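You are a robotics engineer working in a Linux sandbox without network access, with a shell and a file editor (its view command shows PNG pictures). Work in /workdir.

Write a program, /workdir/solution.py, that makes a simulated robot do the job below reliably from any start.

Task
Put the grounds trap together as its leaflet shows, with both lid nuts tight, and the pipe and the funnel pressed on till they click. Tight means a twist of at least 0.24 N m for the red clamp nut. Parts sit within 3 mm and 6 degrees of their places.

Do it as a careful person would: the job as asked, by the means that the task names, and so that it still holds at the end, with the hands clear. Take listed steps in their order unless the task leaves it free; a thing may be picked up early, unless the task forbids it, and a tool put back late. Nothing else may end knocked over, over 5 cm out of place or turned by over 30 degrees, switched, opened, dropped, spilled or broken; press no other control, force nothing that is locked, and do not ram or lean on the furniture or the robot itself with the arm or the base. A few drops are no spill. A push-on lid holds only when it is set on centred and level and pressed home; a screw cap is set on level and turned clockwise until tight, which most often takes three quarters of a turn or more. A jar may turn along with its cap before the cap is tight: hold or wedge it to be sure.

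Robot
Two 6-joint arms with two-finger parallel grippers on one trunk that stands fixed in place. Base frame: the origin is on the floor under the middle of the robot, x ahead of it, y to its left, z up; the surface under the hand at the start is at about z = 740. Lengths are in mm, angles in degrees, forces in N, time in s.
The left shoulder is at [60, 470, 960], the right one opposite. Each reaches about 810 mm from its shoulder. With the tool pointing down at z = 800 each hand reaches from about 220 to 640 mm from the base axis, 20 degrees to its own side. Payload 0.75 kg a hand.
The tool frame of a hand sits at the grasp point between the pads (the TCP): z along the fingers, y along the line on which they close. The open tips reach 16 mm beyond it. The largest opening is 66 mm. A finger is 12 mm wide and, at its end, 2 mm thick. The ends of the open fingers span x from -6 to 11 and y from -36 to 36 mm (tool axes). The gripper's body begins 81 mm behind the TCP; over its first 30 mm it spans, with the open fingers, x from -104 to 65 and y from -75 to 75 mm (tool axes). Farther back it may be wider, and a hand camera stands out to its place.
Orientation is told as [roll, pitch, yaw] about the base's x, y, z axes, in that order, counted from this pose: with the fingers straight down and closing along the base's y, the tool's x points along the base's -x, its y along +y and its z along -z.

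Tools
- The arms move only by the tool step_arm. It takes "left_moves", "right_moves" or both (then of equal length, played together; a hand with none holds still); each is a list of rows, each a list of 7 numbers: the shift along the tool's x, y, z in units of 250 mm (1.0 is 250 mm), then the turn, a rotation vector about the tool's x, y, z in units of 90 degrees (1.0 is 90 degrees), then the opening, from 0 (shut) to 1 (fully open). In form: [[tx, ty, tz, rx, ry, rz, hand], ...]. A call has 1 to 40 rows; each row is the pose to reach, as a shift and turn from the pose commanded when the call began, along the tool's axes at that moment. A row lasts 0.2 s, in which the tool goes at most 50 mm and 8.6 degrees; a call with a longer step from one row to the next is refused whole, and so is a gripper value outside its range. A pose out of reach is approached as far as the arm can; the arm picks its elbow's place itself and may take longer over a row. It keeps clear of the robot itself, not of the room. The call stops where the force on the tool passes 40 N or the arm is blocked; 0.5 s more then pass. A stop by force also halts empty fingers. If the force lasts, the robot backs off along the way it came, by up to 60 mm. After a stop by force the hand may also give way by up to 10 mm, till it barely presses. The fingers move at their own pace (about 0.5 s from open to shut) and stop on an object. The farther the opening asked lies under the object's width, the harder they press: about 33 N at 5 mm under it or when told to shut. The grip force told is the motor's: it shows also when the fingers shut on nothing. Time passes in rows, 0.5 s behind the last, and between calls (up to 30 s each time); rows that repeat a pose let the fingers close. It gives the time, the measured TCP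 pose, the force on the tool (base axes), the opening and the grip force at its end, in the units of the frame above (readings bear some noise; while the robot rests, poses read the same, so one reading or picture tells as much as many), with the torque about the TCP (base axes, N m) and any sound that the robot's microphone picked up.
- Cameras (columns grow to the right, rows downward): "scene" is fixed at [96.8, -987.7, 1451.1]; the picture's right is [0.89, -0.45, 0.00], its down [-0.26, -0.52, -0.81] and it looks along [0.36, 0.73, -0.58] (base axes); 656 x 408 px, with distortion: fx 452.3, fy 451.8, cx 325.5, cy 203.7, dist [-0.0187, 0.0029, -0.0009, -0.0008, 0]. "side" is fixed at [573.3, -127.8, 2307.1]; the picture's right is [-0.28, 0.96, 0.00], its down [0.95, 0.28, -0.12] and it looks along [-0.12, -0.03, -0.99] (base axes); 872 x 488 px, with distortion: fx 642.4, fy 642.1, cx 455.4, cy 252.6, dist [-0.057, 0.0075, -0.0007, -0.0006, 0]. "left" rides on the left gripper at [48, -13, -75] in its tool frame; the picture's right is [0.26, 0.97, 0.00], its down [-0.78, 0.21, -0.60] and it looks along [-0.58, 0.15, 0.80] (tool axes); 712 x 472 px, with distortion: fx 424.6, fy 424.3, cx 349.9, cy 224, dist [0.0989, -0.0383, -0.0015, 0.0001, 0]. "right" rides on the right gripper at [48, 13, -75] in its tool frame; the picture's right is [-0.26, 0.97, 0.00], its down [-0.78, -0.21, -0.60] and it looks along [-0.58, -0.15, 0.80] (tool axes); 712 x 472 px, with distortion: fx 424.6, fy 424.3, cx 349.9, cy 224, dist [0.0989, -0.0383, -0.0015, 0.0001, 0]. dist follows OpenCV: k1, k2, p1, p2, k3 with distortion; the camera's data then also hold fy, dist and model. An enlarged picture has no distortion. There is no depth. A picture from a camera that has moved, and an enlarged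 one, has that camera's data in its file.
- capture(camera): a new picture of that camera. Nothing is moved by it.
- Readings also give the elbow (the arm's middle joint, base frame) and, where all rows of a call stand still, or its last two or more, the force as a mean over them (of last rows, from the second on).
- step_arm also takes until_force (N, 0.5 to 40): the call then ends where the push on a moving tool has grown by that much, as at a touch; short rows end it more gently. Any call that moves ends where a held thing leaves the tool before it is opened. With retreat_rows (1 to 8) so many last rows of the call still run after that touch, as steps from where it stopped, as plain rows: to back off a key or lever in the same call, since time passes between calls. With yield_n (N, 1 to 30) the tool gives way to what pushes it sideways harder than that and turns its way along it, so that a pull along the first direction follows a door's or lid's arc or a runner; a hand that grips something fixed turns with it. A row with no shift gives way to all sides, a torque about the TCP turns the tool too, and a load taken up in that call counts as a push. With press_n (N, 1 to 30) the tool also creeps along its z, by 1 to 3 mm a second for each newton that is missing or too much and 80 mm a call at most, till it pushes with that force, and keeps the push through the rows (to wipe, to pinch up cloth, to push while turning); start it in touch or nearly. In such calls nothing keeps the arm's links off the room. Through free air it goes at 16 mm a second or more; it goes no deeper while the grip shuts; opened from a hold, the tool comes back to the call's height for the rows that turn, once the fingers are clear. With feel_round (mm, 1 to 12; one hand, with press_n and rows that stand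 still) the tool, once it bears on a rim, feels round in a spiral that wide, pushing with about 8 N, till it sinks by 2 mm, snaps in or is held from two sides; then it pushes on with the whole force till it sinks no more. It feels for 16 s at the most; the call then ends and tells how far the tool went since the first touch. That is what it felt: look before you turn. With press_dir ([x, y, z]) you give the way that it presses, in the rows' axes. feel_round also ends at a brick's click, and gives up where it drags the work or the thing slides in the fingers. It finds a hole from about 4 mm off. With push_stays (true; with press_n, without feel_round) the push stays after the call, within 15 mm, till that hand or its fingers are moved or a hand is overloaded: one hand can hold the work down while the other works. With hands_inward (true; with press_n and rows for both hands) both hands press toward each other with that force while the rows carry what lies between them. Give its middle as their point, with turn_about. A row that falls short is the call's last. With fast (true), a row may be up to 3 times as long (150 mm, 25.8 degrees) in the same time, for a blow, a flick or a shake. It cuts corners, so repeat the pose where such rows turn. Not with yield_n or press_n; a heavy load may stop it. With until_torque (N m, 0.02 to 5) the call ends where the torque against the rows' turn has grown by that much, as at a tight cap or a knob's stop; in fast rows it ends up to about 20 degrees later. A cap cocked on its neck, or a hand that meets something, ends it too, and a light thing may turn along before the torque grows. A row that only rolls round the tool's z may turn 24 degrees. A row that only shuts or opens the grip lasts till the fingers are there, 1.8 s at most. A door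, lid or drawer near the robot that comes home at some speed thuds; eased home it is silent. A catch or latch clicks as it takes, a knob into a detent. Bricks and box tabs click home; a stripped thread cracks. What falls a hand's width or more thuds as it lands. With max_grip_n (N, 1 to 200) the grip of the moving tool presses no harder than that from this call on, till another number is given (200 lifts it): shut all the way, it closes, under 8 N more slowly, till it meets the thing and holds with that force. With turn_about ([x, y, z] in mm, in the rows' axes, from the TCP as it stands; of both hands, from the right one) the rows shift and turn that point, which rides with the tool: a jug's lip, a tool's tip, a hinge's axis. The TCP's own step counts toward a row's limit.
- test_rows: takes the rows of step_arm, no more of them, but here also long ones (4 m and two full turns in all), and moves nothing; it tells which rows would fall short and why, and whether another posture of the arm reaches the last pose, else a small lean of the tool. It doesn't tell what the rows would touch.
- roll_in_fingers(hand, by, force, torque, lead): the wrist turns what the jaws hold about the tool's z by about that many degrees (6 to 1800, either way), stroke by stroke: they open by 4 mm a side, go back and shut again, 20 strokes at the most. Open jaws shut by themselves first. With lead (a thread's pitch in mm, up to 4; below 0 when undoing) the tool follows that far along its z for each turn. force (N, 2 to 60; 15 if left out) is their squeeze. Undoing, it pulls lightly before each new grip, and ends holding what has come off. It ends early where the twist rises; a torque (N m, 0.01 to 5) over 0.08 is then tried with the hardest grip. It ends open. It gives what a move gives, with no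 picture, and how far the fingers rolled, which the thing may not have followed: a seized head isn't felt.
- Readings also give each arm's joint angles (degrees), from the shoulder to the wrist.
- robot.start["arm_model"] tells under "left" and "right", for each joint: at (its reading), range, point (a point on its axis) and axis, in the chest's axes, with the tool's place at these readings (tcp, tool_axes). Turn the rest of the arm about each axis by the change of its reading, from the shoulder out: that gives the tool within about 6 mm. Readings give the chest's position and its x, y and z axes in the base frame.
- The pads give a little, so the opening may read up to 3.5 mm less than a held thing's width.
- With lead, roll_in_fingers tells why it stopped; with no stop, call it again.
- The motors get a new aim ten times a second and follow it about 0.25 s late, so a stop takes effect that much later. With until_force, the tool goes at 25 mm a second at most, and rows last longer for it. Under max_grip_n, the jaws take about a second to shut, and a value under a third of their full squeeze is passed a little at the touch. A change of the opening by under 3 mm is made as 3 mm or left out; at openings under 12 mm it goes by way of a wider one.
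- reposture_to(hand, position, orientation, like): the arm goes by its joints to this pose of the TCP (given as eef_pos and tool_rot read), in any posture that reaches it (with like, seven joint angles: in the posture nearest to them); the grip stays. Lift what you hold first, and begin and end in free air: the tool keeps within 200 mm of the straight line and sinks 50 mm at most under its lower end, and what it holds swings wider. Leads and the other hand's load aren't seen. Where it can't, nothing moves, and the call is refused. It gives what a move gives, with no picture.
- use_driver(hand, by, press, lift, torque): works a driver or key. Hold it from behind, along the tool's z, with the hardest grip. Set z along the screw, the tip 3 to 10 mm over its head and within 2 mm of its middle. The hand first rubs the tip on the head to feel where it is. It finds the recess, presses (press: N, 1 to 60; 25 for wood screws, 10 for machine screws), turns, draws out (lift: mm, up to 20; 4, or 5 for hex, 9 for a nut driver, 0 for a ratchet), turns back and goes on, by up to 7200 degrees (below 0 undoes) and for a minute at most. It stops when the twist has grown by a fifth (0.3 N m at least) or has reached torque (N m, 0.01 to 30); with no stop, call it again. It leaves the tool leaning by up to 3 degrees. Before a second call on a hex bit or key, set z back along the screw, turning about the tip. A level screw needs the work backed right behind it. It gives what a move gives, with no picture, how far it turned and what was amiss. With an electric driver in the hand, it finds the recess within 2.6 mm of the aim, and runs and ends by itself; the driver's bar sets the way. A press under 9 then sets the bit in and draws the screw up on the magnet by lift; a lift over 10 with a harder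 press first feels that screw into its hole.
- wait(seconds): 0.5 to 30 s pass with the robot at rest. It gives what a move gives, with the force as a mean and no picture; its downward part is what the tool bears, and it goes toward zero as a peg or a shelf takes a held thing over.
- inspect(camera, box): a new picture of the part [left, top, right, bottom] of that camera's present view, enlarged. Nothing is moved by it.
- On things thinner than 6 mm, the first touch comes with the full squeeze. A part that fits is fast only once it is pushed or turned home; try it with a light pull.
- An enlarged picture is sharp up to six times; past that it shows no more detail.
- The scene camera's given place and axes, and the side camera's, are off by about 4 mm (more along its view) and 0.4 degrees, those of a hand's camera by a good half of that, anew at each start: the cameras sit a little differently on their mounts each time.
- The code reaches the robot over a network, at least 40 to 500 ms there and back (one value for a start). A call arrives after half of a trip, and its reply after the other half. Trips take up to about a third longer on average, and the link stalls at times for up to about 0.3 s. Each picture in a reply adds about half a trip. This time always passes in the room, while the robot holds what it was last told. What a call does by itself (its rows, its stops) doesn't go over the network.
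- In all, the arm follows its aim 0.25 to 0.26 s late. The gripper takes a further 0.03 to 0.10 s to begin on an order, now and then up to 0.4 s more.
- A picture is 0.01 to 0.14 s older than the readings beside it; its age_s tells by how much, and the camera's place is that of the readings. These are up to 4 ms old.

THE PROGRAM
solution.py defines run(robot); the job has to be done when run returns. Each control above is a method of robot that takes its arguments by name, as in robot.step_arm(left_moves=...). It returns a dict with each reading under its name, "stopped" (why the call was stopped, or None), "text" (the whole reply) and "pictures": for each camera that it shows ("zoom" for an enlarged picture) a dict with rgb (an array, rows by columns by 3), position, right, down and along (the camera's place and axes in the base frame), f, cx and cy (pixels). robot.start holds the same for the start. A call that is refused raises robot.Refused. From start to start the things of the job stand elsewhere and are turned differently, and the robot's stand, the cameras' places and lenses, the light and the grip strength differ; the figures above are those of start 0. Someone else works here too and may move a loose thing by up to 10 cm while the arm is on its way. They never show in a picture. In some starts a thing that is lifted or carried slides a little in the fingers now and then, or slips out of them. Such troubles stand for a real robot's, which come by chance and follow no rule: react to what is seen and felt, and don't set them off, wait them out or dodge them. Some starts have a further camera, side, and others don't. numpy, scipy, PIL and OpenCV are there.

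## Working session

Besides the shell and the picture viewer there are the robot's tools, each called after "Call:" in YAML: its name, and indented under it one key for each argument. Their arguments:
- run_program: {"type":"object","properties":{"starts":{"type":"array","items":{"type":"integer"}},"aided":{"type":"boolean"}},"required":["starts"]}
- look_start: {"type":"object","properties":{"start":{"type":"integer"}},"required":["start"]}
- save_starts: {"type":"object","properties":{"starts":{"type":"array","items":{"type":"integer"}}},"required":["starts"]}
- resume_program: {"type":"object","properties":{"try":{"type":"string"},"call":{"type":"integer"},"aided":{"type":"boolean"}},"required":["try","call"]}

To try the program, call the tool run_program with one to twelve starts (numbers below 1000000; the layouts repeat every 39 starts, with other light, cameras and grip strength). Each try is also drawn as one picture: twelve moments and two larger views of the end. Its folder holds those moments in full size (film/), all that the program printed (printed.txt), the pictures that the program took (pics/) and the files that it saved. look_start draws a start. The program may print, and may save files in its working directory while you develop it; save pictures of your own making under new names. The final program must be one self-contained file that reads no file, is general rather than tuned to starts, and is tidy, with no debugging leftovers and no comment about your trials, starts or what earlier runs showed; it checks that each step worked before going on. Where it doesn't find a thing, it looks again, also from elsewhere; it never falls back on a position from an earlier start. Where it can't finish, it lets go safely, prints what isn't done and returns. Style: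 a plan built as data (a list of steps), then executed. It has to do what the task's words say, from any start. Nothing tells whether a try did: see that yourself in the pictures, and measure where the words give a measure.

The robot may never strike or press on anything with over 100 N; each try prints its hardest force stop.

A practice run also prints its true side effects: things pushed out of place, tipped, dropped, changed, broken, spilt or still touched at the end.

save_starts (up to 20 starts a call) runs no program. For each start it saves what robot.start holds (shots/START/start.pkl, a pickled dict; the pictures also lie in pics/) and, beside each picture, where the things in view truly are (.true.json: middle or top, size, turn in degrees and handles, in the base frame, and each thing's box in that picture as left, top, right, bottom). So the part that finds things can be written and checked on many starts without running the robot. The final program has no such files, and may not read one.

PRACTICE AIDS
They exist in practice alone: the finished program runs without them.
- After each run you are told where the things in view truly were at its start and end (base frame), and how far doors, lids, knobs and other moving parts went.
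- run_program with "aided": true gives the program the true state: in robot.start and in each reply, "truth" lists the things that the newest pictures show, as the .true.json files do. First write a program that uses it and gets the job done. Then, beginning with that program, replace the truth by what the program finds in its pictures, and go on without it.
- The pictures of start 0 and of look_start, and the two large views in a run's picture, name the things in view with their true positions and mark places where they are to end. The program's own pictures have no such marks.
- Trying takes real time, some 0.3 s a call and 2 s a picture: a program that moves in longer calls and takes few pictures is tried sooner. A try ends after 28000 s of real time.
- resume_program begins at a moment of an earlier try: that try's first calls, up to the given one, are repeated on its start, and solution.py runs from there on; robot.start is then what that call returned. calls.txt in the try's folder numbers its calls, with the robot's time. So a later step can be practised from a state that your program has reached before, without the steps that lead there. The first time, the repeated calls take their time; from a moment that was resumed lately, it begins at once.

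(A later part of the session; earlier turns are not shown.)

```bash
cd /workdir && cat src/f_kin.py src/g_arm.py
```

```text
# ----------------------------------------------------------------------------------------------
# Kinematics: waist, shoulder, elbow, forearm roll, wrist pitch, wrist roll
# ----------------------------------------------------------------------------------------------

class Linkage:
    """One arm's geometry; the left arm's mirrored joints are counted like the right arm's."""

    JOINTS = [0, 1, 3, 4, 5, 6]

    def __init__(self, model, chest):
        points = np.array(model['point'], float)
        side = np.sign(model['axis'][0][2])
        self.signs = np.array([side, 1, 1, side, 1, side])
        self.low, self.high = np.sort(np.array(model['range'])[self.JOINTS] * self.signs[:, None], 1).T
        self.shoulder = points[1] + np.round(chest, -1)
        upper = points[3] - points[1]
        self.upper, self.fore = norm(upper), norm(points[5] - points[3])
        self.hand = norm(np.array(model['tcp']) - points[5])
        at = self.angles(model['at'])
        ahead = upper @ rot(Z * at[0])[:, 0]
        self.crook = np.degrees(np.arctan2(ahead, upper[2])) - at[1]

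    def angles(self, readings):
        return np.array(readings, float)[self.JOINTS] * self.signs

    def chain(self, q):
        """Each joint's axis and a point on it, and the tool's pose."""
        waist = rot(Z * q[0])
        elbow = self.shoulder + self.upper * (waist @ rot(Y * (q[1] + self.crook)))[:, 2]
        forearm = waist @ rot(Y * (q[1] + q[2])) @ rot(Z * q[3])
        wrist = elbow + self.fore * forearm[:, 2]
        tool = forearm @ rot(Y * q[4]) @ rot(Z * q[5])
        axes = np.array([Z, waist[:, 1], waist[:, 1], forearm[:, 2], forearm[:, 1], tool[:, 2]])
        points = np.array([self.shoulder, self.shoulder, elbow, wrist, wrist, wrist])
        return axes, points, pose(wrist + self.hand * tool[:, 2], tool)

    def forward(self, q):
        return self.chain(q)[2]

    def jacobian(self, q):
        """The TCP's shift and the tool's turn (base axes) for a degree in each joint."""
        axes, points, T = self.chain(q)
        return np.c_[np.radians(np.cross(axes, T[:3, 3] - points)), axes].T

    def loads(self, q):
        """The share of its greatest load by gravity that each joint bears."""
        upper, fore, roll, pitch = np.radians([q[..., 1] + self.crook, q[..., 1] + q[..., 2], q[..., 3], q[..., 4]])
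        hand = np.cos(pitch) * np.sin(fore) + np.sin(pitch) * np.cos(roll) * np.cos(fore)
        elbow = np.sin(fore) + 0.2 * hand
        wrist = np.sin(pitch) * np.cos(fore) + np.cos(pitch) * np.cos(roll) * np.sin(fore)
        return np.stack([0 * fore, 0.6 * np.sin(upper) + 0.4 * elbow, elbow,
                         np.sin(pitch) * np.sin(roll) * np.sin(fore), wrist, 0 * fore], -1)

    def inverse(self, T):
        """Joint angles (elbow up, wrist bent down) of one pose or many, and the reach to spare."""
        R = T[..., :3, :3]
        wrist = T[..., :3, 3] - self.hand * R[..., 2] - self.shoulder
        out, span = np.hypot(wrist[..., 0], wrist[..., 1]), np.linalg.norm(wrist, axis=-1)
        waist = np.arctan2(wrist[..., 1], wrist[..., 0])
        bend = np.arccos(np.clip((span ** 2 - self.upper ** 2 - self.fore ** 2) / (2 * self.upper * self.fore), -1, 1))
        upper = np.arctan2(out, wrist[..., 2]) - np.arctan2(self.fore * np.sin(bend), self.upper + self.fore * np.cos(bend))
        c, s, cf, sf = np.cos(waist), np.sin(waist), np.cos(upper + bend), np.sin(upper + bend)
        forearm = np.stack([np.stack([c * cf, s * cf, -sf], -1), np.stack([-s, c, 0 * c], -1),
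                            np.stack([c * sf, s * sf, cf], -1)], -2)
        M = forearm @ R
        crook = np.radians(self.crook)
        q = np.stack([waist, upper - crook, bend + crook, np.arctan2(M[..., 1, 2], M[..., 0, 2]),
                      np.arccos(np.clip(M[..., 2, 2], -1, 1)), np.arctan2(M[..., 2, 1], -M[..., 2, 0])], -1)
        return np.degrees(q), self.upper + self.fore - span


# ----------------------------------------------------------------------------------------------
# An arm: where its hand truly is, and how to bring it to a pose in spite of its soft joints
# ----------------------------------------------------------------------------------------------

OPEN = 66.0


class Trouble(Exception):
    """Something didn't go as planned; the step may be tried again."""


class Dropped(Trouble):
    """A part has left the fingers."""

    def __init__(self, arm):
        super().__init__(f'the {arm.held.name} slipped out of the fingers')


def finger_shape(opening):
    """The outline of both fingers in the tool's axes."""
    shape = Shape((-1, 0, 0))
    for side in (-1, 1):
        y = side * opening / 2
        shape.line((-20.6, y + side * 5.5, -40), (-0.7, y, 15), 20, side * Y)
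        shape.line((-0.7, y, 15), (9.5, y, 15), 6, -Z)
        shape.line((9.0, y + side * 2.4, 15), (18.1, y + side * 21.8, -30), 16, -Z)
    return shape


def corners_of(low, high):
    return np.array(list(itertools.product(*zip(low, high))), float)


def finger_hulls(opening):
    """Corners of convex pieces that cover the fingers, in the tool's axes."""
    blade = [(-0.7, 0, 15), (9.5, 0, 15), (9, 2.4, 15), (-26, 7, -55), (22.1, 30.4, -50), (30, 0, -52), (-26, 30, -55)]
    root = [(x, y, z) for x, z in ((34, -55), (30, -49), (-26, -55), (-26, -72), (30, -66)) for y in (1, 23, 45)]
    return [(np.array(corners, float) + Y * opening / 2) * (1, side, 1) for side in (-1, 1) for corners in (blade, root)]


def body_hulls(side):
    """The same for the gripper's rail, its camera, the bracket opposite, and the wrist."""
    return [corners_of((-30, -77, -111), (35, 77, -75)), corners_of((25, -13 * side - 18, -111), (68, -13 * side + 18, -62)),
            corners_of((-106, -26, -150), (-30, 26, -81)), corners_of((-45, -50, -235), (45, 50, -111))]


def scatter(hull, spacing):
    """Points on the lines between a hull's corners, about so far apart."""
    points = np.vstack([np.linspace(a, b, int(norm(a - b) / spacing) + 2) for a, b in itertools.combinations(hull, 2)])
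    outer = np.abs(points @ ConvexHull(hull).equations[:, :3].T + ConvexHull(hull).equations[:, 3]).min(1) < 0.5
    points = np.vstack([hull, points[outer]])
    return points[np.unique(np.floor(points / spacing), axis=0, return_index=True)[1]]


class Friction:
    """How far each joint comes to rest from its aim, by its load and the way it last went."""

    def __init__(self):
        self.terms = np.array([[0, 0, 0.25, 0], [0, 1, 0.75, 0.6], [0, 0, 0.45, 0],
                               [0, 0, 0.25, 0], [0, 0, 0.25, 0], [0, 0, 0.25, 0]], float)
        self.P = np.tile(np.diag([0.3, 0.5, 0.1, 0.15]) ** 2, (6, 1, 1))

    @staticmethod
    def _features(loads, way):
        return np.stack([1 + 0 * loads, loads, -way + 0 * loads, -way * np.abs(loads)], -1)

    def offset(self, loads, way):
        return (self.terms * self._features(loads, way)).sum(-1)

    def learn(self, loads, way, error):
        features = self._features(loads, way) * np.abs(way)[:, None]
        self.P[:, 0, 0] += 0.06 ** 2
        spread = np.einsum('jab,jb->ja', self.P, features)
        gain = spread / ((spread * features).sum(1) + 0.16 ** 2)[:, None]
        self.terms += gain * np.clip(error, -1, 1)[:, None]
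        self.P -= gain[:, :, None] * spread[:, None]


class Arm:
    """One arm. Joint angles q are as the motors read; poses are where the fingers truly are."""

    ERRORS = [2.2] * 6 + [0, 0.6, 0.6, 0.25, 0.25, 0] + [0.8] * 3 + [0.25] * 3 + [1.2] * 3 + [0.12] * 3
    WOBBLE = [0.45] * 3 + [0.09] * 3

    def __init__(self, robot, name, beliefs):
        start = robot.start
        self.robot, self.name, self.beliefs = robot, name, beliefs
        self.links, self.friction = Linkage(start['arm_model'][name], start['chest position']), Friction()
        self.side = np.sign(self.links.shoulder[1])
        self.errors, self.wobble = Numbers(beliefs, self.ERRORS), Numbers(beliefs, self.WOBBLE)
        self.q = self.links.angles(start[name + '_joint angles'])
        self.read(start)
        self.commanded, self.in_step = self.links.forward(self.q), False
        self.asked, self.held, self.other = OPEN, None, None
        self.parked = np.array([20 * self.side, -30, 90, 0, 110, 0])
        self.lens = Lens(start['pictures'][name], np.eye(4))
        self.told_mount = inv(self.links.forward(self.q)) @ camera_pose(start['pictures'][name])
        self.mount = self.measure_mount(start['pictures'][name])
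        self.finger_points = np.vstack([scatter(hull, 7) for hull in finger_hulls(0)[2:]])
        self.body_points = np.vstack([scatter(hull, 14) for hull in body_hulls(self.side)])

    def measure_mount(self, picture):
        """The camera's pose on the tool, from where it sees its own fingers."""
        beliefs = Beliefs()
        camera, fingers = Body(beliefs), Body(beliefs, finger_shape(self.opening))
        camera.put(self.told_mount, [3.5] * 3 + [0.25] * 3)
        beliefs.lock(View(picture, camera.locate), fingers, ())
        return camera.value

    def read(self, reply):
        """Take over a reply's readings."""
        turn = Rotation.from_euler('xyz', reply[self.name + '_tool_rot'], degrees=True).as_matrix()
        self._moved_to(self.links.angles(reply[self.name + '_joint angles']), 0.04,
                       pose(reply[self.name + '_eef_pos'], turn @ DOWN))
        self.reply, self.opening = reply, reply[self.name + '_opening']
        self.force, self.torque = np.array(reply[self.name + '_force']), np.array(reply[self.name + '_torque'])

    def read_picture(self, picture):
        """Take over the pose that a picture of this arm's camera was made from; the joints creep at rest."""
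        self._moved_to(self.q, 1.0, camera_pose(picture) @ inv(self.told_mount))

    def _moved_to(self, q, spread, T):
        """Joint angles and the tool's pose together are finer than either."""
        miss = np.r_[gap(self.links.forward(q), T)]
        J, weights = self.links.jacobian(q), np.repeat([0.15, 0.05], 3) ** -2.0
        q = q + np.linalg.solve(J.T @ (J * weights[:, None]) + np.eye(6) / spread ** 2, J.T @ (weights * miss))
        keep = np.exp(-np.abs(q - self.q).max() / 20)
        self.q, self.wobble.value = q, self.wobble.value * keep
        self.beliefs.reset(self.wobble, self.wobble.spread * np.sqrt(1 - keep ** 2), keep)

    def _corrections(self):
        offsets, sag, tool, base = self.errors.value.reshape(4, 6)
        return (offsets, sag, pose(tool[:3], rot(tool[3:])),
                shifted(turned(np.eye(4), base[3:], self.links.shoulder), base[:3]))

    def locate(self, q=None):
        """The tool's true pose at joint angles q, and its twist for a change in each belief."""
        q = self.q if q is None else q
        offsets, sag, tool, base = self._corrections()
        loads = self.links.loads(q)
        axes, points, T = self.links.chain(q + offsets + sag * loads)
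        T = shifted(turned(base @ T @ tool, self.wobble.value[3:]), self.wobble.value[:3])
        joints, J = np.c_[np.radians(np.cross(points, axes)), axes].T, self.beliefs.no_twist()
        J[:, self.errors.slot] = np.hstack([joints, joints * loads, twists(T[:3, 3], T[:3, :3]), twists(points[0])])
        J[:, self.wobble.slot] = twists(T[:3, 3])
        return T, J

    def tool(self, q=None):
        return self.locate(q)[0]

    def locate_camera(self, q):
        T, J = self.locate(q)
        return T @ self.mount, J

    def joints_for(self, T):
        """Joint angles for one true pose or many, and the reach to spare (below 0: out of reach)."""
        offsets, sag, tool, base = self._corrections()
        T = np.array(T)
        T[..., :3, 3] -= self.wobble.value[:3]
        T[..., :3, :3] = rot(-self.wobble.value[3:]) @ T[..., :3, :3]
        q, spare = self.links.inverse(inv(base) @ T @ inv(tool))
        q = q - offsets - sag * self.links.loads(q - offsets)
        q[..., 5] = wrap(q[..., 5])
        room = np.minimum(q - self.links.low, self.links.high - q).min(-1) - 5
        room = np.minimum(room, np.minimum(q[..., 4] - 15, 110 - np.abs(q[..., 3])))
        return q, np.minimum(np.minimum(spare - 3, 10 * room), 10 * (q[..., 2] - self.links.crook - 9))

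    def hand_points(self, opening):
        """Points all over the hand, in the tool's axes."""
        finger = self.finger_points + Y * opening / 2
        return np.vstack([finger, finger * (1, -1, 1), self.body_points])

    def balls(self, q):
        """Centres and radii of balls that cover the arm and its hand."""
        _, points, T = self.links.chain(q + self.errors.value[:6])
        hand = [(0, 0, -15), (0, -40, -75), (0, 40, -75), (45, 0, -90), (-70, 0, -115), (0, 0, -150)]
        centres = np.vstack([np.linspace(points[0], points[2], 6), np.linspace(points[2], points[3], 6), apply(T, hand)])
        return centres, np.array([60] * 7 + [50] * 5 + [45, 55, 55, 40, 50, 60], float)

    def call(self, control, **arguments):
        reply = control(**arguments)
        for arm in (self, self.other):
            arm.read(reply)

    def command(self, poses, **options):
        """One call, with a row for each pose; gives the robot's reason if it stopped."""
        path, steps = [self.commanded, *poses], inv(self.commanded) @ np.array(poses)
        rows = [np.r_[step[:3, 3] / 250, rotvec(step) / 90, self.asked / OPEN].tolist() for step in steps]
        self.call(self.robot.step_arm, **{self.name + '_moves': rows}, **options)
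        stopped = self.reply['stopped'] or ('out of reach' if 'out of reach' in self.reply['text'] else None)
        self.commanded = path[-1]
        if stopped or 'press_n' in options:
            self.commanded = self._on_line(path) if stopped and 'line' in stopped else self.links.forward(self.q)
            self.in_step = False
        if self.held and self.asked == 0 and self.opening < self.held.width - 7:
            raise Dropped(self)
        return stopped

    def send(self, aims, **options):
        """Command the aims (joint angles), a row or more for each."""
        poses = [self.commanded]
        for aim in aims:
            last, T = poses[-1], self.links.forward(aim)
            shift, turn = gap(last, T)
            count = int(max(norm(shift) / 48, norm(turn) / 8.3)) + 1
            poses += [between(last, T, (k + 1) / count) for k in range(count)]
        while len(poses) > 1:
            some = list(itertools.takewhile(lambda T: norm(gap(poses[0], T)[1]) < 170, poses[1:41]))
            stopped = self.command(some, **options)
            if stopped:
                return stopped
            poses = poses[len(some):]
        return None

    def _on_line(self, poses):
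        """The pose along a commanded path that lies nearest to the measured one."""
        here = self.links.forward(self.q)[:3, 3]
        options = [between(a, b, share) for a, b in zip(poses, poses[1:]) for share in np.linspace(0, 1, 5)]
        return min(options, key=lambda T: norm(T[:3, 3] - here))

    def resync(self):
        """In free air, make the robot's commanded pose known again after a stop."""
        if not self.in_step:
            T = self.links.forward(self.q - self.friction.offset(self.links.loads(self.q), 0))
            angles = Rotation.from_matrix(T[:3, :3] @ DOWN).as_euler('xyz', degrees=True)
            self.call(self.robot.reposture_to, hand=self.name, position=T[:3, 3].tolist(),
                      orientation=angles.tolist(), like=list(self.reply[self.name + '_joint angles']))
            self.commanded, self.in_step = T, True

    def follow(self, path, free=True, **options):
        """Lead the joints along a path of readings. In free air, they end at ease and teach their friction."""
        aims, last, way = [], self.q, np.zeros(6)
        for q in path:
            moves = np.abs(q - last) > 0.06
            way, last = np.where(moves, np.sign(q - last), way), np.where(moves, q, last)
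            aims.append(q - self.friction.offset(self.links.loads(q), way))
        loads = self.links.loads(path[-1])
        ease = [path[-1] - self.friction.offset(loads, 0)] * free
        stopped = self.send(aims + [aims[-1]] * 2 + ease, **options)
        if free and not stopped and np.abs(self.q - path[-1]).max() > 4:
            self.in_step, stopped = False, 'it did not follow'
        if free and not stopped:
            self.friction.learn(loads, way, self.q - path[-1])
        return stopped

    def path_to(self, goal, step):
        """Joint angles along the straight way of the tool to a pose, about step mm apart."""
        here = self.tool()
        shift, turn = gap(here, goal)
        count = int(max(norm(shift), 5 * norm(turn)) / step) + 1
        path, spare = self.joints_for([between(here, goal, (k + 1) / count) for k in range(count)])
        if spare.min() < -25 or np.abs(np.diff(np.vstack([self.q, path]), axis=0)).max() > 60:
            raise Trouble(f'the {self.name} arm cannot reach that far')
        return path

    def move(self, goal, step=20, tolerance=np.inf, points=((0, 0, 0),)):
        """Go straight to a pose through free air, and correct till points of the tool are within tolerance."""
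        for tries in range(8):
            stopped = self.follow(self.path_to(goal, step))
            if stopped:
                raise Trouble(f'the {self.name} arm was stopped: {stopped}')
            misses = (apply(goal, points) - apply(self.tool(), points)) * (1, 1, 0.4)
            if np.linalg.norm(misses, axis=1).max() < tolerance * (1 + tries / 6):
                break

    def feel(self, goal, step, force):
        """Go straight toward a pose till something pushes back; tells whether anything did."""
        return bool(self.follow(self.path_to(goal, step), free=False, until_force=force))

    def stay(self, rows=2, **options):
        """Hold the commanded pose for some rows."""
        return self.command([self.commanded] * rows, **options)

    def ease(self):
        """Stop pushing, and stay put."""
        self.send([self.q - self.friction.offset(self.links.loads(self.q), 0)])

    def grip(self, opening):
        self.asked = float(np.clip(opening, 0, OPEN))
        self.stay()
```

```bash
cd /workdir && cat src/h_cell.py src/j_hand.py
```

```text
# ----------------------------------------------------------------------------------------------
# The cell: the parts and where they go, what is in the way, and looking
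# ----------------------------------------------------------------------------------------------

FAR = 40.0
BENCH_NEAR, BENCH_LEFT = -290.0, 272.0


def spins(count):
    return [flat(0, 0, 0, 360 * k / count) for k in range(count)]


def grips_at(height, leans, across=(0,)):
    """Tool poses on a part's axis: leaning about the line of closing, which is turned from the part's y."""
    return [pose(Z * height, rot(Z * yaw) @ rot(Y * lean) @ DOWN) for yaw in across for lean in leans]


class Part(Body):
    """A part of the kit: how it is gripped, the turns that leave it the same, and its seat on the tank."""

    def __init__(self, beliefs, name, shape, seat=(0, 0, 0), entry=0.0, grips=(), turns=spins(1), width=0.0, gap=9.0):
        super().__init__(beliefs, shape)
        self.name, self.seat, self.entry = name, pose(seat), entry
        self.grips, self.turns = np.array(grips), np.array(turns)
        self.width, self.opening = width, min(width + 2 * gap, OPEN)
        self.low, self.high = shape.bounds()
        self.middle = np.array([0, 0, self.high[2] / 2])
        self.points = np.vstack([shape.edges(np.array([0, 0, 1e4]))[:, :3], self.middle])
        self.known = False

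    def rest(self, T, doubt, turn=None):
        """Believe the part to lie on the table at T, give or take so many mm and degrees."""
        self.put(T, [doubt, doubt, 0.3, 0.2, 0.2, doubt / 2 if turn is None else turn], pivot=self.middle)
        self.known = True

    def corners(self):
        return apply(self.T, corners_of(self.low, self.high))


def kit(beliefs):
    leans, flip = (0, -10, 10, -20, 20, -30, 30), pose(Z * 70, rot(X * 180))
    parts = [
        Part(beliefs, 'tank', tank_shape()),
        Part(beliefs, 'standpipe', pipe_shape(), (SPIGOT_X, 0, 37), SPIGOT_TOP - 37,
             grips_at(56, (0, -10, 10)) + grips_at(42, (-45, 45)) + grips_at(35, (-90, 90)),
             spins(24) + [turn @ flip for turn in spins(24)], 39, 8),
        Part(beliefs, 'basket', basket_shape(), (-82.5, 0, LEDGE), RIM - LEDGE, grips_at(71, leans), spins(2), 12, 12),
        Part(beliefs, 'lid', lid_shape(), (0, 0, RIM), STUD_TOP - RIM, grips_at(29, leans, (0, 180)), spins(1), 12, 12),
        Part(beliefs, 'funnel', funnel_shape(), (INLET_X, 0, LID_TOP), INLET_TOP - 4, grips_at(48, leans[:5]), spins(24), 56)]
    for name, tone in (('white baffle', (1, 0, 0)), ('orange baffle', (0, 1, 1))):
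        parts.append(Part(beliefs, name, baffle_shape(tone, name == 'white baffle'), (SLOT_X[name], 0, 4), RIM - 4,
                          grips_at(109, leans, (90,)), spins(2), 11))
    for name, x in (('first nut', -STUD_X), ('second nut', STUD_X)):
        parts.append(Part(beliefs, name, nut_shape(), (x, 0, LID_TOP), STUD_TOP - LID_TOP,
                          grips_at(17.5, leans[:5]), spins(24), 33, 8))
    return {part.name: part for part in parts}


def fixture(beliefs, T, *boxes):
    body = Body(beliefs, Shape())
    for box in boxes:
        body.shape.box(*box)
    body.put(T, np.zeros(6))
    body.low, body.high = body.shape.bounds()
    return body


class Cell:
    """The robot, the parts and the fixtures, as far as they are known."""

    def __init__(self, robot):
        self.robot, self.beliefs = robot, Beliefs()
        self.arms = {name: Arm(robot, name, self.beliefs) for name in ('left', 'right')}
        for arm, other in itertools.permutations(self.arms.values()):
            arm.other = other
        self.parts = kit(self.beliefs)
        self.tank = self.parts['tank']
        self.fixtures = [fixture(self.beliefs, np.eye(4), ((-300, 176), (-620, 620), (785, 836)))]
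        self.cameras, self.lenses = {}, {}
        for name, picture in robot.start['pictures'].items():
            self.lenses[name] = Lens(picture, np.eye(4))
            if name not in self.arms:
                self.cameras[name] = Body(self.beliefs)
                self.cameras[name].put(camera_pose(picture), [4.5] * 3 + [0.4] * 3)

    def known(self):
        parts = [part for part in self.parts.values() if part.known]
        for part in parts:
            part.refresh()
        return parts

    def solids(self, *without):
        """What stands in the way, but for parts in a hand."""
        held = [arm.held for arm in self.arms.values()]
        return [body for body in self.known() + self.fixtures if body not in (*without, *held)]

    def on_bench(self, points, margin=15):
        """Whether points lie over the bench, which the rack is screwed to."""
        local = apply(inv(self.bench), points)
        return (local[..., 0] > BENCH_NEAR + margin) & (local[..., 1] < BENCH_LEFT - margin)

    @staticmethod
    def clearance(points, solids, table=True):
        """For each cloud of points, its distance from the solids and the table, up to FAR."""
        room = np.minimum(points[..., 2] - TABLE + 5, FAR) if table else np.full(points.shape[:-1], FAR)
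        for body in solids:
            corners = apply(body.T, corners_of(body.low, body.high))
            near = points[..., 2] < corners[:, 2].max() + FAR
            some = points[near]
            near[near] = ((some > corners.min(0) - FAR) & (some < corners.max(0) + FAR)).all(-1)
            if near.any():
                room[near] = np.minimum(room[near], body.shape.distances(apply(inv(body.T), points[near])))
        return room.min(-1)

    def hand_clearance(self, arm, poses, opening, solids, load=None):
        """The clearance of a hand, and of the part in it, at each of the poses."""
        points = arm.hand_points(opening)
        if load:
            points = np.vstack([points, apply(load.value, load.points)])
        poses = np.reshape(poses, (-1, 4, 4))
        return self.clearance(points @ poses[:, :3, :3].transpose(0, 2, 1) + poses[:, None, :3, 3], solids)

    def arm_clearance(self, arm, q, other_q=None):
        """The distance between the two arms, with their loads."""
        sides = []
        for one, at in ((arm, q), (arm.other, arm.other.q if other_q is None else other_q)):
            centres, radii = one.balls(at)
            if one.held:
                load = apply(one.tool(at) @ one.held.value, one.held.points[::8])
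                centres, radii = np.vstack([centres, load]), np.r_[radii, np.full(len(load), 15)]
            sides.append((centres, radii))
        (a, r), (b, s) = sides
        return float((np.linalg.norm(a[:, None] - b, axis=2) - r[:, None] - s).min())

    def raised(self, arm, q, height):
        """Joint angles with the hand raised to a height, and drawn in as far as that needs."""
        T = arm.tool(q)
        if T[2, 3] >= height:
            return q
        inward = unit((arm.links.shoulder - T[:3, 3]) * (1, 1, 0))
        options, spare = arm.joints_for([shifted(T, Z * (height - T[2, 3]) + inward * k) for k in range(0, 160, 10)])
        return options[np.argmax(spare > 0)] if spare.max() > 0 else q

    def route(self, arm, goal):
        """A clear way for the joints to goal, or None."""
        solids, opening = self.solids(), arm.opening
        ends = self.hand_clearance(arm, [arm.tool(), arm.tool(goal)], opening, solids, arm.held)
        for height, by_home in itertools.product((0, 860, 900, 940, 980, 1030, 1080), (False, True)):
            stops = [arm.q, self.raised(arm, arm.q, height), self.raised(arm, goal, height), goal]
            if by_home:
                stops[2:2] = [np.r_[q[0], arm.parked[1:5], q[5]] for q in stops[1:3]]
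            if by_home and height < 1030:
                continue
            path = [goal]
            for a, b in reversed(list(zip(stops, stops[1:]))):
                count = int(np.ceil(max(np.abs(b - a)[:3].sum() / 4.5, np.abs(b - a).sum() / 8)))
                path = list(np.linspace(a, b, count, endpoint=False)) + path
            poses = np.array([arm.tool(q) for q in path])
            fars = np.linalg.norm(poses[:, None, :3, 3] - poses[[0, -1], :3, 3], axis=2)
            needed = np.minimum((0.8 * ends + np.maximum(fars - 50, 0) / 4).min(1), 28)
            if ((self.hand_clearance(arm, poses, opening, solids, arm.held) >= needed).all()
                    and all(self.arm_clearance(arm, q) > 15 for q in path[1:])):
                return path[1:] or path
        return None

    def travel(self, arm, goal):
        """Take an arm to joint angles by a clear way; the other arm makes room if it has to."""
        arm.resync()
        path = self.route(arm, goal)
        if path is None and goal is not arm.parked:
            self.park(arm.other)
            path = self.route(arm, goal)
        if path is None:
            raise Trouble(f'no clear way for the {arm.name} arm')
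        stopped = arm.follow(path)
        if stopped:
            raise Trouble(f'the {arm.name} arm was stopped: {stopped}')

    def park(self, arm):
        if np.abs(arm.q - arm.parked).max() > 5:
            self.travel(arm, arm.parked)

    def locator(self, camera):
        arm = self.arms.get(camera)
        return partial(arm.locate_camera, arm.q) if arm else self.cameras[camera].locate

    def picture(self, camera, around):
        """A new picture, enlarged about some points if that is worth it."""
        lens, share = self.lenses[camera], 1.0
        lens.T, size = self.locator(camera)()[0], np.array([lens.width, lens.height])
        if around is not None:
            pixels = np.clip(lens.project(around), 0, size)
            share = max((np.ptp(pixels, axis=0) / size).max() * 1.1, 1 / 6)
        if share < 0.8:
            corner = np.clip((pixels.min(0) + pixels.max(0) - share * size) / 2, 0, (1 - share) * size)
            box = [int(edge) for edge in (*corner, *(corner + share * size))]
            picture = self.robot.inspect(camera=camera, box=box)['pictures']['zoom']
        else:
            picture = self.robot.capture(camera=camera)['pictures'][camera]
        if camera in self.arms:
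            self.arms[camera].read_picture(picture)
        return picture

    def views(self, cameras, around=None):
        """New views from the cameras, with the robot blanked out."""
        pictures = {camera: self.picture(camera, around) for camera in cameras}
        return [self.blanked(View(picture, self.locator(camera)), camera) for camera, picture in pictures.items()]

    def blanked(self, view, camera):
        for arm in self.arms.values():
            T, J = arm.locate()
            G = self.beliefs.relative(J, view.locate()[1], T[:3, 3])[:3]
            doubt, scale = np.sqrt(np.trace(G @ self.beliefs.P @ G.T)), view.f[0] / norm(T[:3, 3] - view.eye())
            for hull in finger_hulls(arm.opening) + body_hulls(arm.side) * (arm.name != camera):
                view.blank(apply(T, hull), 2 + (doubt + 0.4) * scale)
            if arm.name != camera:
                centres, radii = arm.balls(arm.q)
                for k in (*range(5), *range(6, 11)):
                    corners = np.vstack([np.eye(3), -np.eye(3)]) * radii[k]
                    view.blank(np.vstack([centres[k] + corners, centres[k + 1] + corners]), doubt * scale)
        return view

    def look(self, cameras, parts, around=None):
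        """Correct the beliefs by new pictures; gives the parts that were found."""
        return {part for _, part in self.beliefs.observe(self.views(cameras, around), parts, self.known())}

    def vantages(self, arm, target, distances, elevations):
        """Joint angles at which the arm's camera faces a target, with room all round."""
        poses = []
        for azimuth, elevation, distance in itertools.product(range(0, 360, 15), elevations, distances):
            facing = rot(Z * azimuth) @ rot(X * (-90 - elevation))
            poses.append(pose(target - distance * facing[:, 2], facing @ rot(X * -8)) @ inv(arm.mount))
        options, spare = arm.joints_for(poses)
        poses, options = np.array(poses)[spare > 10], options[spare > 10]
        return options[self.hand_clearance(arm, poses, arm.opening, self.solids()) > 30] if len(poses) else options

    def sight(self, arm, q, part):
        """How many mm of a part's edges the arm's camera would see from joint angles q."""
        lens, other = self.lenses[arm.name], arm.other
        lens.T = arm.locate_camera(q)[0]
        trace = Trace(lens, part, self.known())
        centres, radii = other.balls(other.q)
        hand = apply(other.tool(), other.hand_points(other.opening)[::3])
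        centres, radii = np.vstack([centres[:12], hand]) - lens.eye(), np.r_[radii[:12], np.full(len(hand), 12)]
        rays = unit(apply(part.T, trace.points) - lens.eye())
        hidden = ((centres ** 2).sum(1) - (rays @ centres.T) ** 2 < radii ** 2).any(1)
        return float(trace.lengths[~hidden].sum())

    def watch(self, arm, part, keep_from=()):
        """Bring an arm's camera to a good view of a part, clear of where the other arm is to go."""
        part.refresh()
        target = apply(part.T, part.middle)
        options = [arm.q, *self.vantages(arm, target, (300, 380, 460), (30, 45))]
        options = [q for q in options if all(self.arm_clearance(arm, q, at) > 30 for at in (None, *keep_from))]
        merits = [self.sight(arm, q, part) / np.sqrt(norm(arm.locate_camera(q)[0][:3, 3] - target))
                  * (1 - np.abs(q - arm.q).max() / 1000) for q in options]
        for k in np.argsort(merits)[::-1][:6]:
            if options[k] is arm.q:
                return
            if self.route(arm, options[k]):
                return self.travel(arm, options[k])
        self.park(arm)


# ----------------------------------------------------------------------------------------------
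# Picking and placing
# ----------------------------------------------------------------------------------------------

STANDOFF, LIFT = 65.0, 40.0


def backed(T, distance):
    """A tool pose, or many, drawn back along the fingers."""
    return T @ pose(-Z * distance)


def tool_costs(cell, arm, part, poses, lift, solids):
    """How awkward each tool pose is for gripping or releasing a part; infinite where it can't be."""
    stations = np.array([poses, backed(poses, STANDOFF), pose(Z * lift) @ poses])
    spare = arm.joints_for(stations)[1].min(0)
    costs = np.full(spare.shape, np.inf)
    good = (spare > 0) & (poses[..., 2, 2] < -0.65)
    if good.any():
        room = np.minimum(cell.hand_clearance(arm, poses[good], part.opening, solids),
                          cell.hand_clearance(arm, backed(poses[good], 30), part.opening, solids))
        lean = np.degrees(np.arccos(np.minimum(-poses[good][:, 2, 2], 1)))
        costs[good] = np.where(room < 2, np.inf, lean / 10 + 8 / (1 + spare[good] / 8) + 40 / np.maximum(room, 2))
    return costs


def grip_costs(cell, part, T, lift=LIFT, solids=None):
    """The cost of each arm, grip and turn for a part at pose T."""
    poses = T @ part.turns[None] @ part.grips[:, None]
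    solids = cell.solids(part) if solids is None else solids
    return np.array([tool_costs(cell, arm, part, poses, lift, solids) for arm in cell.arms.values()])


def seat_costs(cell, part):
    """The cost of each arm and grip for fitting a part."""
    cell.tank.refresh()
    costs = grip_costs(cell, part, cell.tank.T @ part.seat, part.entry + 12).min(2)
    if 'nut' in part.name:
        costs[:, 1:] = np.inf
    return costs


def take(cell, part, onward):
    """Pick a part up so that it can go on; onward holds the later cost of each arm and grip."""
    for _ in range(4):
        part.refresh()
        costs = grip_costs(cell, part, part.T) + onward[..., None]
        side, grip, turn = np.unravel_index(costs.argmin(), costs.shape)
        if np.isinf(costs.min()):
            raise Trouble(f'no way to grip the {part.name}')
        arm, hold = list(cell.arms.values())[side], part.turns[turn] @ part.grips[grip]
        planned = part.T @ hold
        if arm.asked < OPEN:
            arm.grip(OPEN)
        edge_on = 'baffle' in part.name
        if edge_on:
            cell.watch(arm, part)
        else:
            cell.travel(arm, arm.joints_for(backed(planned, STANDOFF))[0])
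        if part not in cell.look([arm.name], [part], part.corners() if edge_on else None):
            raise Trouble(f'the {part.name} is not where it was')
        if norm(gap(planned, part.T @ hold)[0]) < 12:
            break
    grasp = part.T @ hold
    if edge_on:
        cell.travel(arm, arm.joints_for(backed(grasp, STANDOFF))[0])
    arm.grip(part.opening)
    arm.move(backed(grasp, 32), tolerance=2.5)
    arm.move(grasp, step=8, tolerance=1.2)
    dbg('grasp', part.name, arm.name, grip, turn, 'miss', np.r_[gap(grasp, arm.tool())], 'F', arm.force, 'cost', costs.min())
    arm.grip(0)
    dbg('shut', arm.opening, 'F', arm.force, 'moved', np.r_[gap(grasp, arm.tool())])
    if abs(arm.opening + 1.5 - part.width) > 4:
        arm.grip(part.opening)
        arm.move(backed(grasp, STANDOFF))
        raise Trouble(f'the fingers missed the {part.name}')
    off = inv(arm.tool()) @ grasp
    in_hand = pose(off[:3, 3] * (1, 0, 1), rot(Y * rotvec(off)[1])) @ inv(part.grips[grip])
    part.put(in_hand, [0.8, 0.4, 0.8, 0.6, 1.2, 0.6], holder=arm, pivot=part.grips[grip][:3, 3])
    arm.held = part
    arm.move(shifted(arm.tool(), Z * LIFT), step=8)
    dbg('lifted', arm.opening, 'F', arm.force)
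    return arm


def let_go(cell, arm, holder=None):
    """Open the fingers and draw back; the part stays on the table or on its holder."""
    part = arm.held
    arm.ease()
    part.refresh()
    arm.grip(part.opening)
    arm.held = None
    if holder:
        part.put(inv(holder.locate()[0]) @ part.T, [1, 1, 1, 1, 1, 1], holder, part.middle)
    else:
        part.rest(part.T, 2)
    arm.follow(arm.path_to(backed(arm.tool(), STANDOFF), 8), free=False)
    arm.resync()


def put_down(cell, arm, T):
    """Set the part in a hand down on the table, at T or a turn of it."""
    part = arm.held
    poses = T @ part.turns @ inv(part.value)
    goal = poses[tool_costs(cell, arm, part, poses, LIFT, cell.solids()).argmin()]
    cell.travel(arm, arm.joints_for(shifted(goal, Z * LIFT))[0])
    arm.move(shifted(goal, Z * 8), step=10, tolerance=2.5)
    touched = arm.feel(shifted(goal, -Z * 1.5), 1.5, 8)
    dbg('put down', touched, np.r_[gap(goal, arm.tool())], 'F', arm.force)
    placed = goal @ part.value
    let_go(cell, arm)
    part.rest(shifted(placed, (part.T - placed)[:3, 3] * (1, 1, 0)), 2)


def free_spots(cell, part):
    """Poses in which a part could stand on the table, nearest first."""
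    part.refresh()
    here, solids = apply(part.T, part.middle), cell.solids(part)
    places = np.array([(x, y, TABLE) for x in range(240, 560, 35) for y in range(-490, 640, 35)], float)
    stands = [pose()] if len(part.turns) > 2 else spins(8)[:8 // len(part.turns)]
    if part.name == 'standpipe':
        stands += [turn @ pose((-35, 0, 19.5), rot(Y * 90)) for turn in spins(8)[:4]]
    for place in sorted(places, key=lambda place: norm(place - here)):
        for stand in stands:
            T = shifted(stand, place)
            points = apply(T, part.points)
            if cell.on_bench(points).all() and cell.clearance(points, solids, table=False) > 22:
                yield T


def fetch(cell, part):
    """Get a part into a hand that can fit it, setting it down on the way as often as that takes."""
    for _ in range(4):
        part.refresh()
        now, goal = grip_costs(cell, part, part.T).min(2), seat_costs(cell, part)
        if np.isfinite(now + goal).any():
            return take(cell, part, goal)
        spot, costs = stopover(cell, part, now, goal)
        put_down(cell, take(cell, part, costs), spot)
    raise Trouble(f'the {part.name} cannot be brought into a good grip')


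def stopover(cell, part, now, goal):
    """A spot that brings a part nearer to a grip for its goal, and the costs of the grips there."""
    spots, direct = [], []
    for T in free_spots(cell, part):
        spots.append((T, grip_costs(cell, part, T).min(2)))
        total = (now + spots[-1][1]).min() + (spots[-1][1] + goal).min()
        if np.isfinite(total):
            direct.append((total + len(spots) / 50, spots[-1]))
        if len(direct) > 12 or len(spots) > 400:
            break
    if not direct:
        later = np.min([costs + (costs + goal).min() for _, costs in spots] + [goal + np.inf], axis=0)
        direct = [((now + costs).min() + (costs + later).min(), (T, costs)) for T, costs in spots]
    total, best = min(direct, key=lambda entry: entry[0], default=(np.inf, None))
    if np.isinf(total):
        raise Trouble(f'no way to bring the {part.name} to its place')
    return best
```

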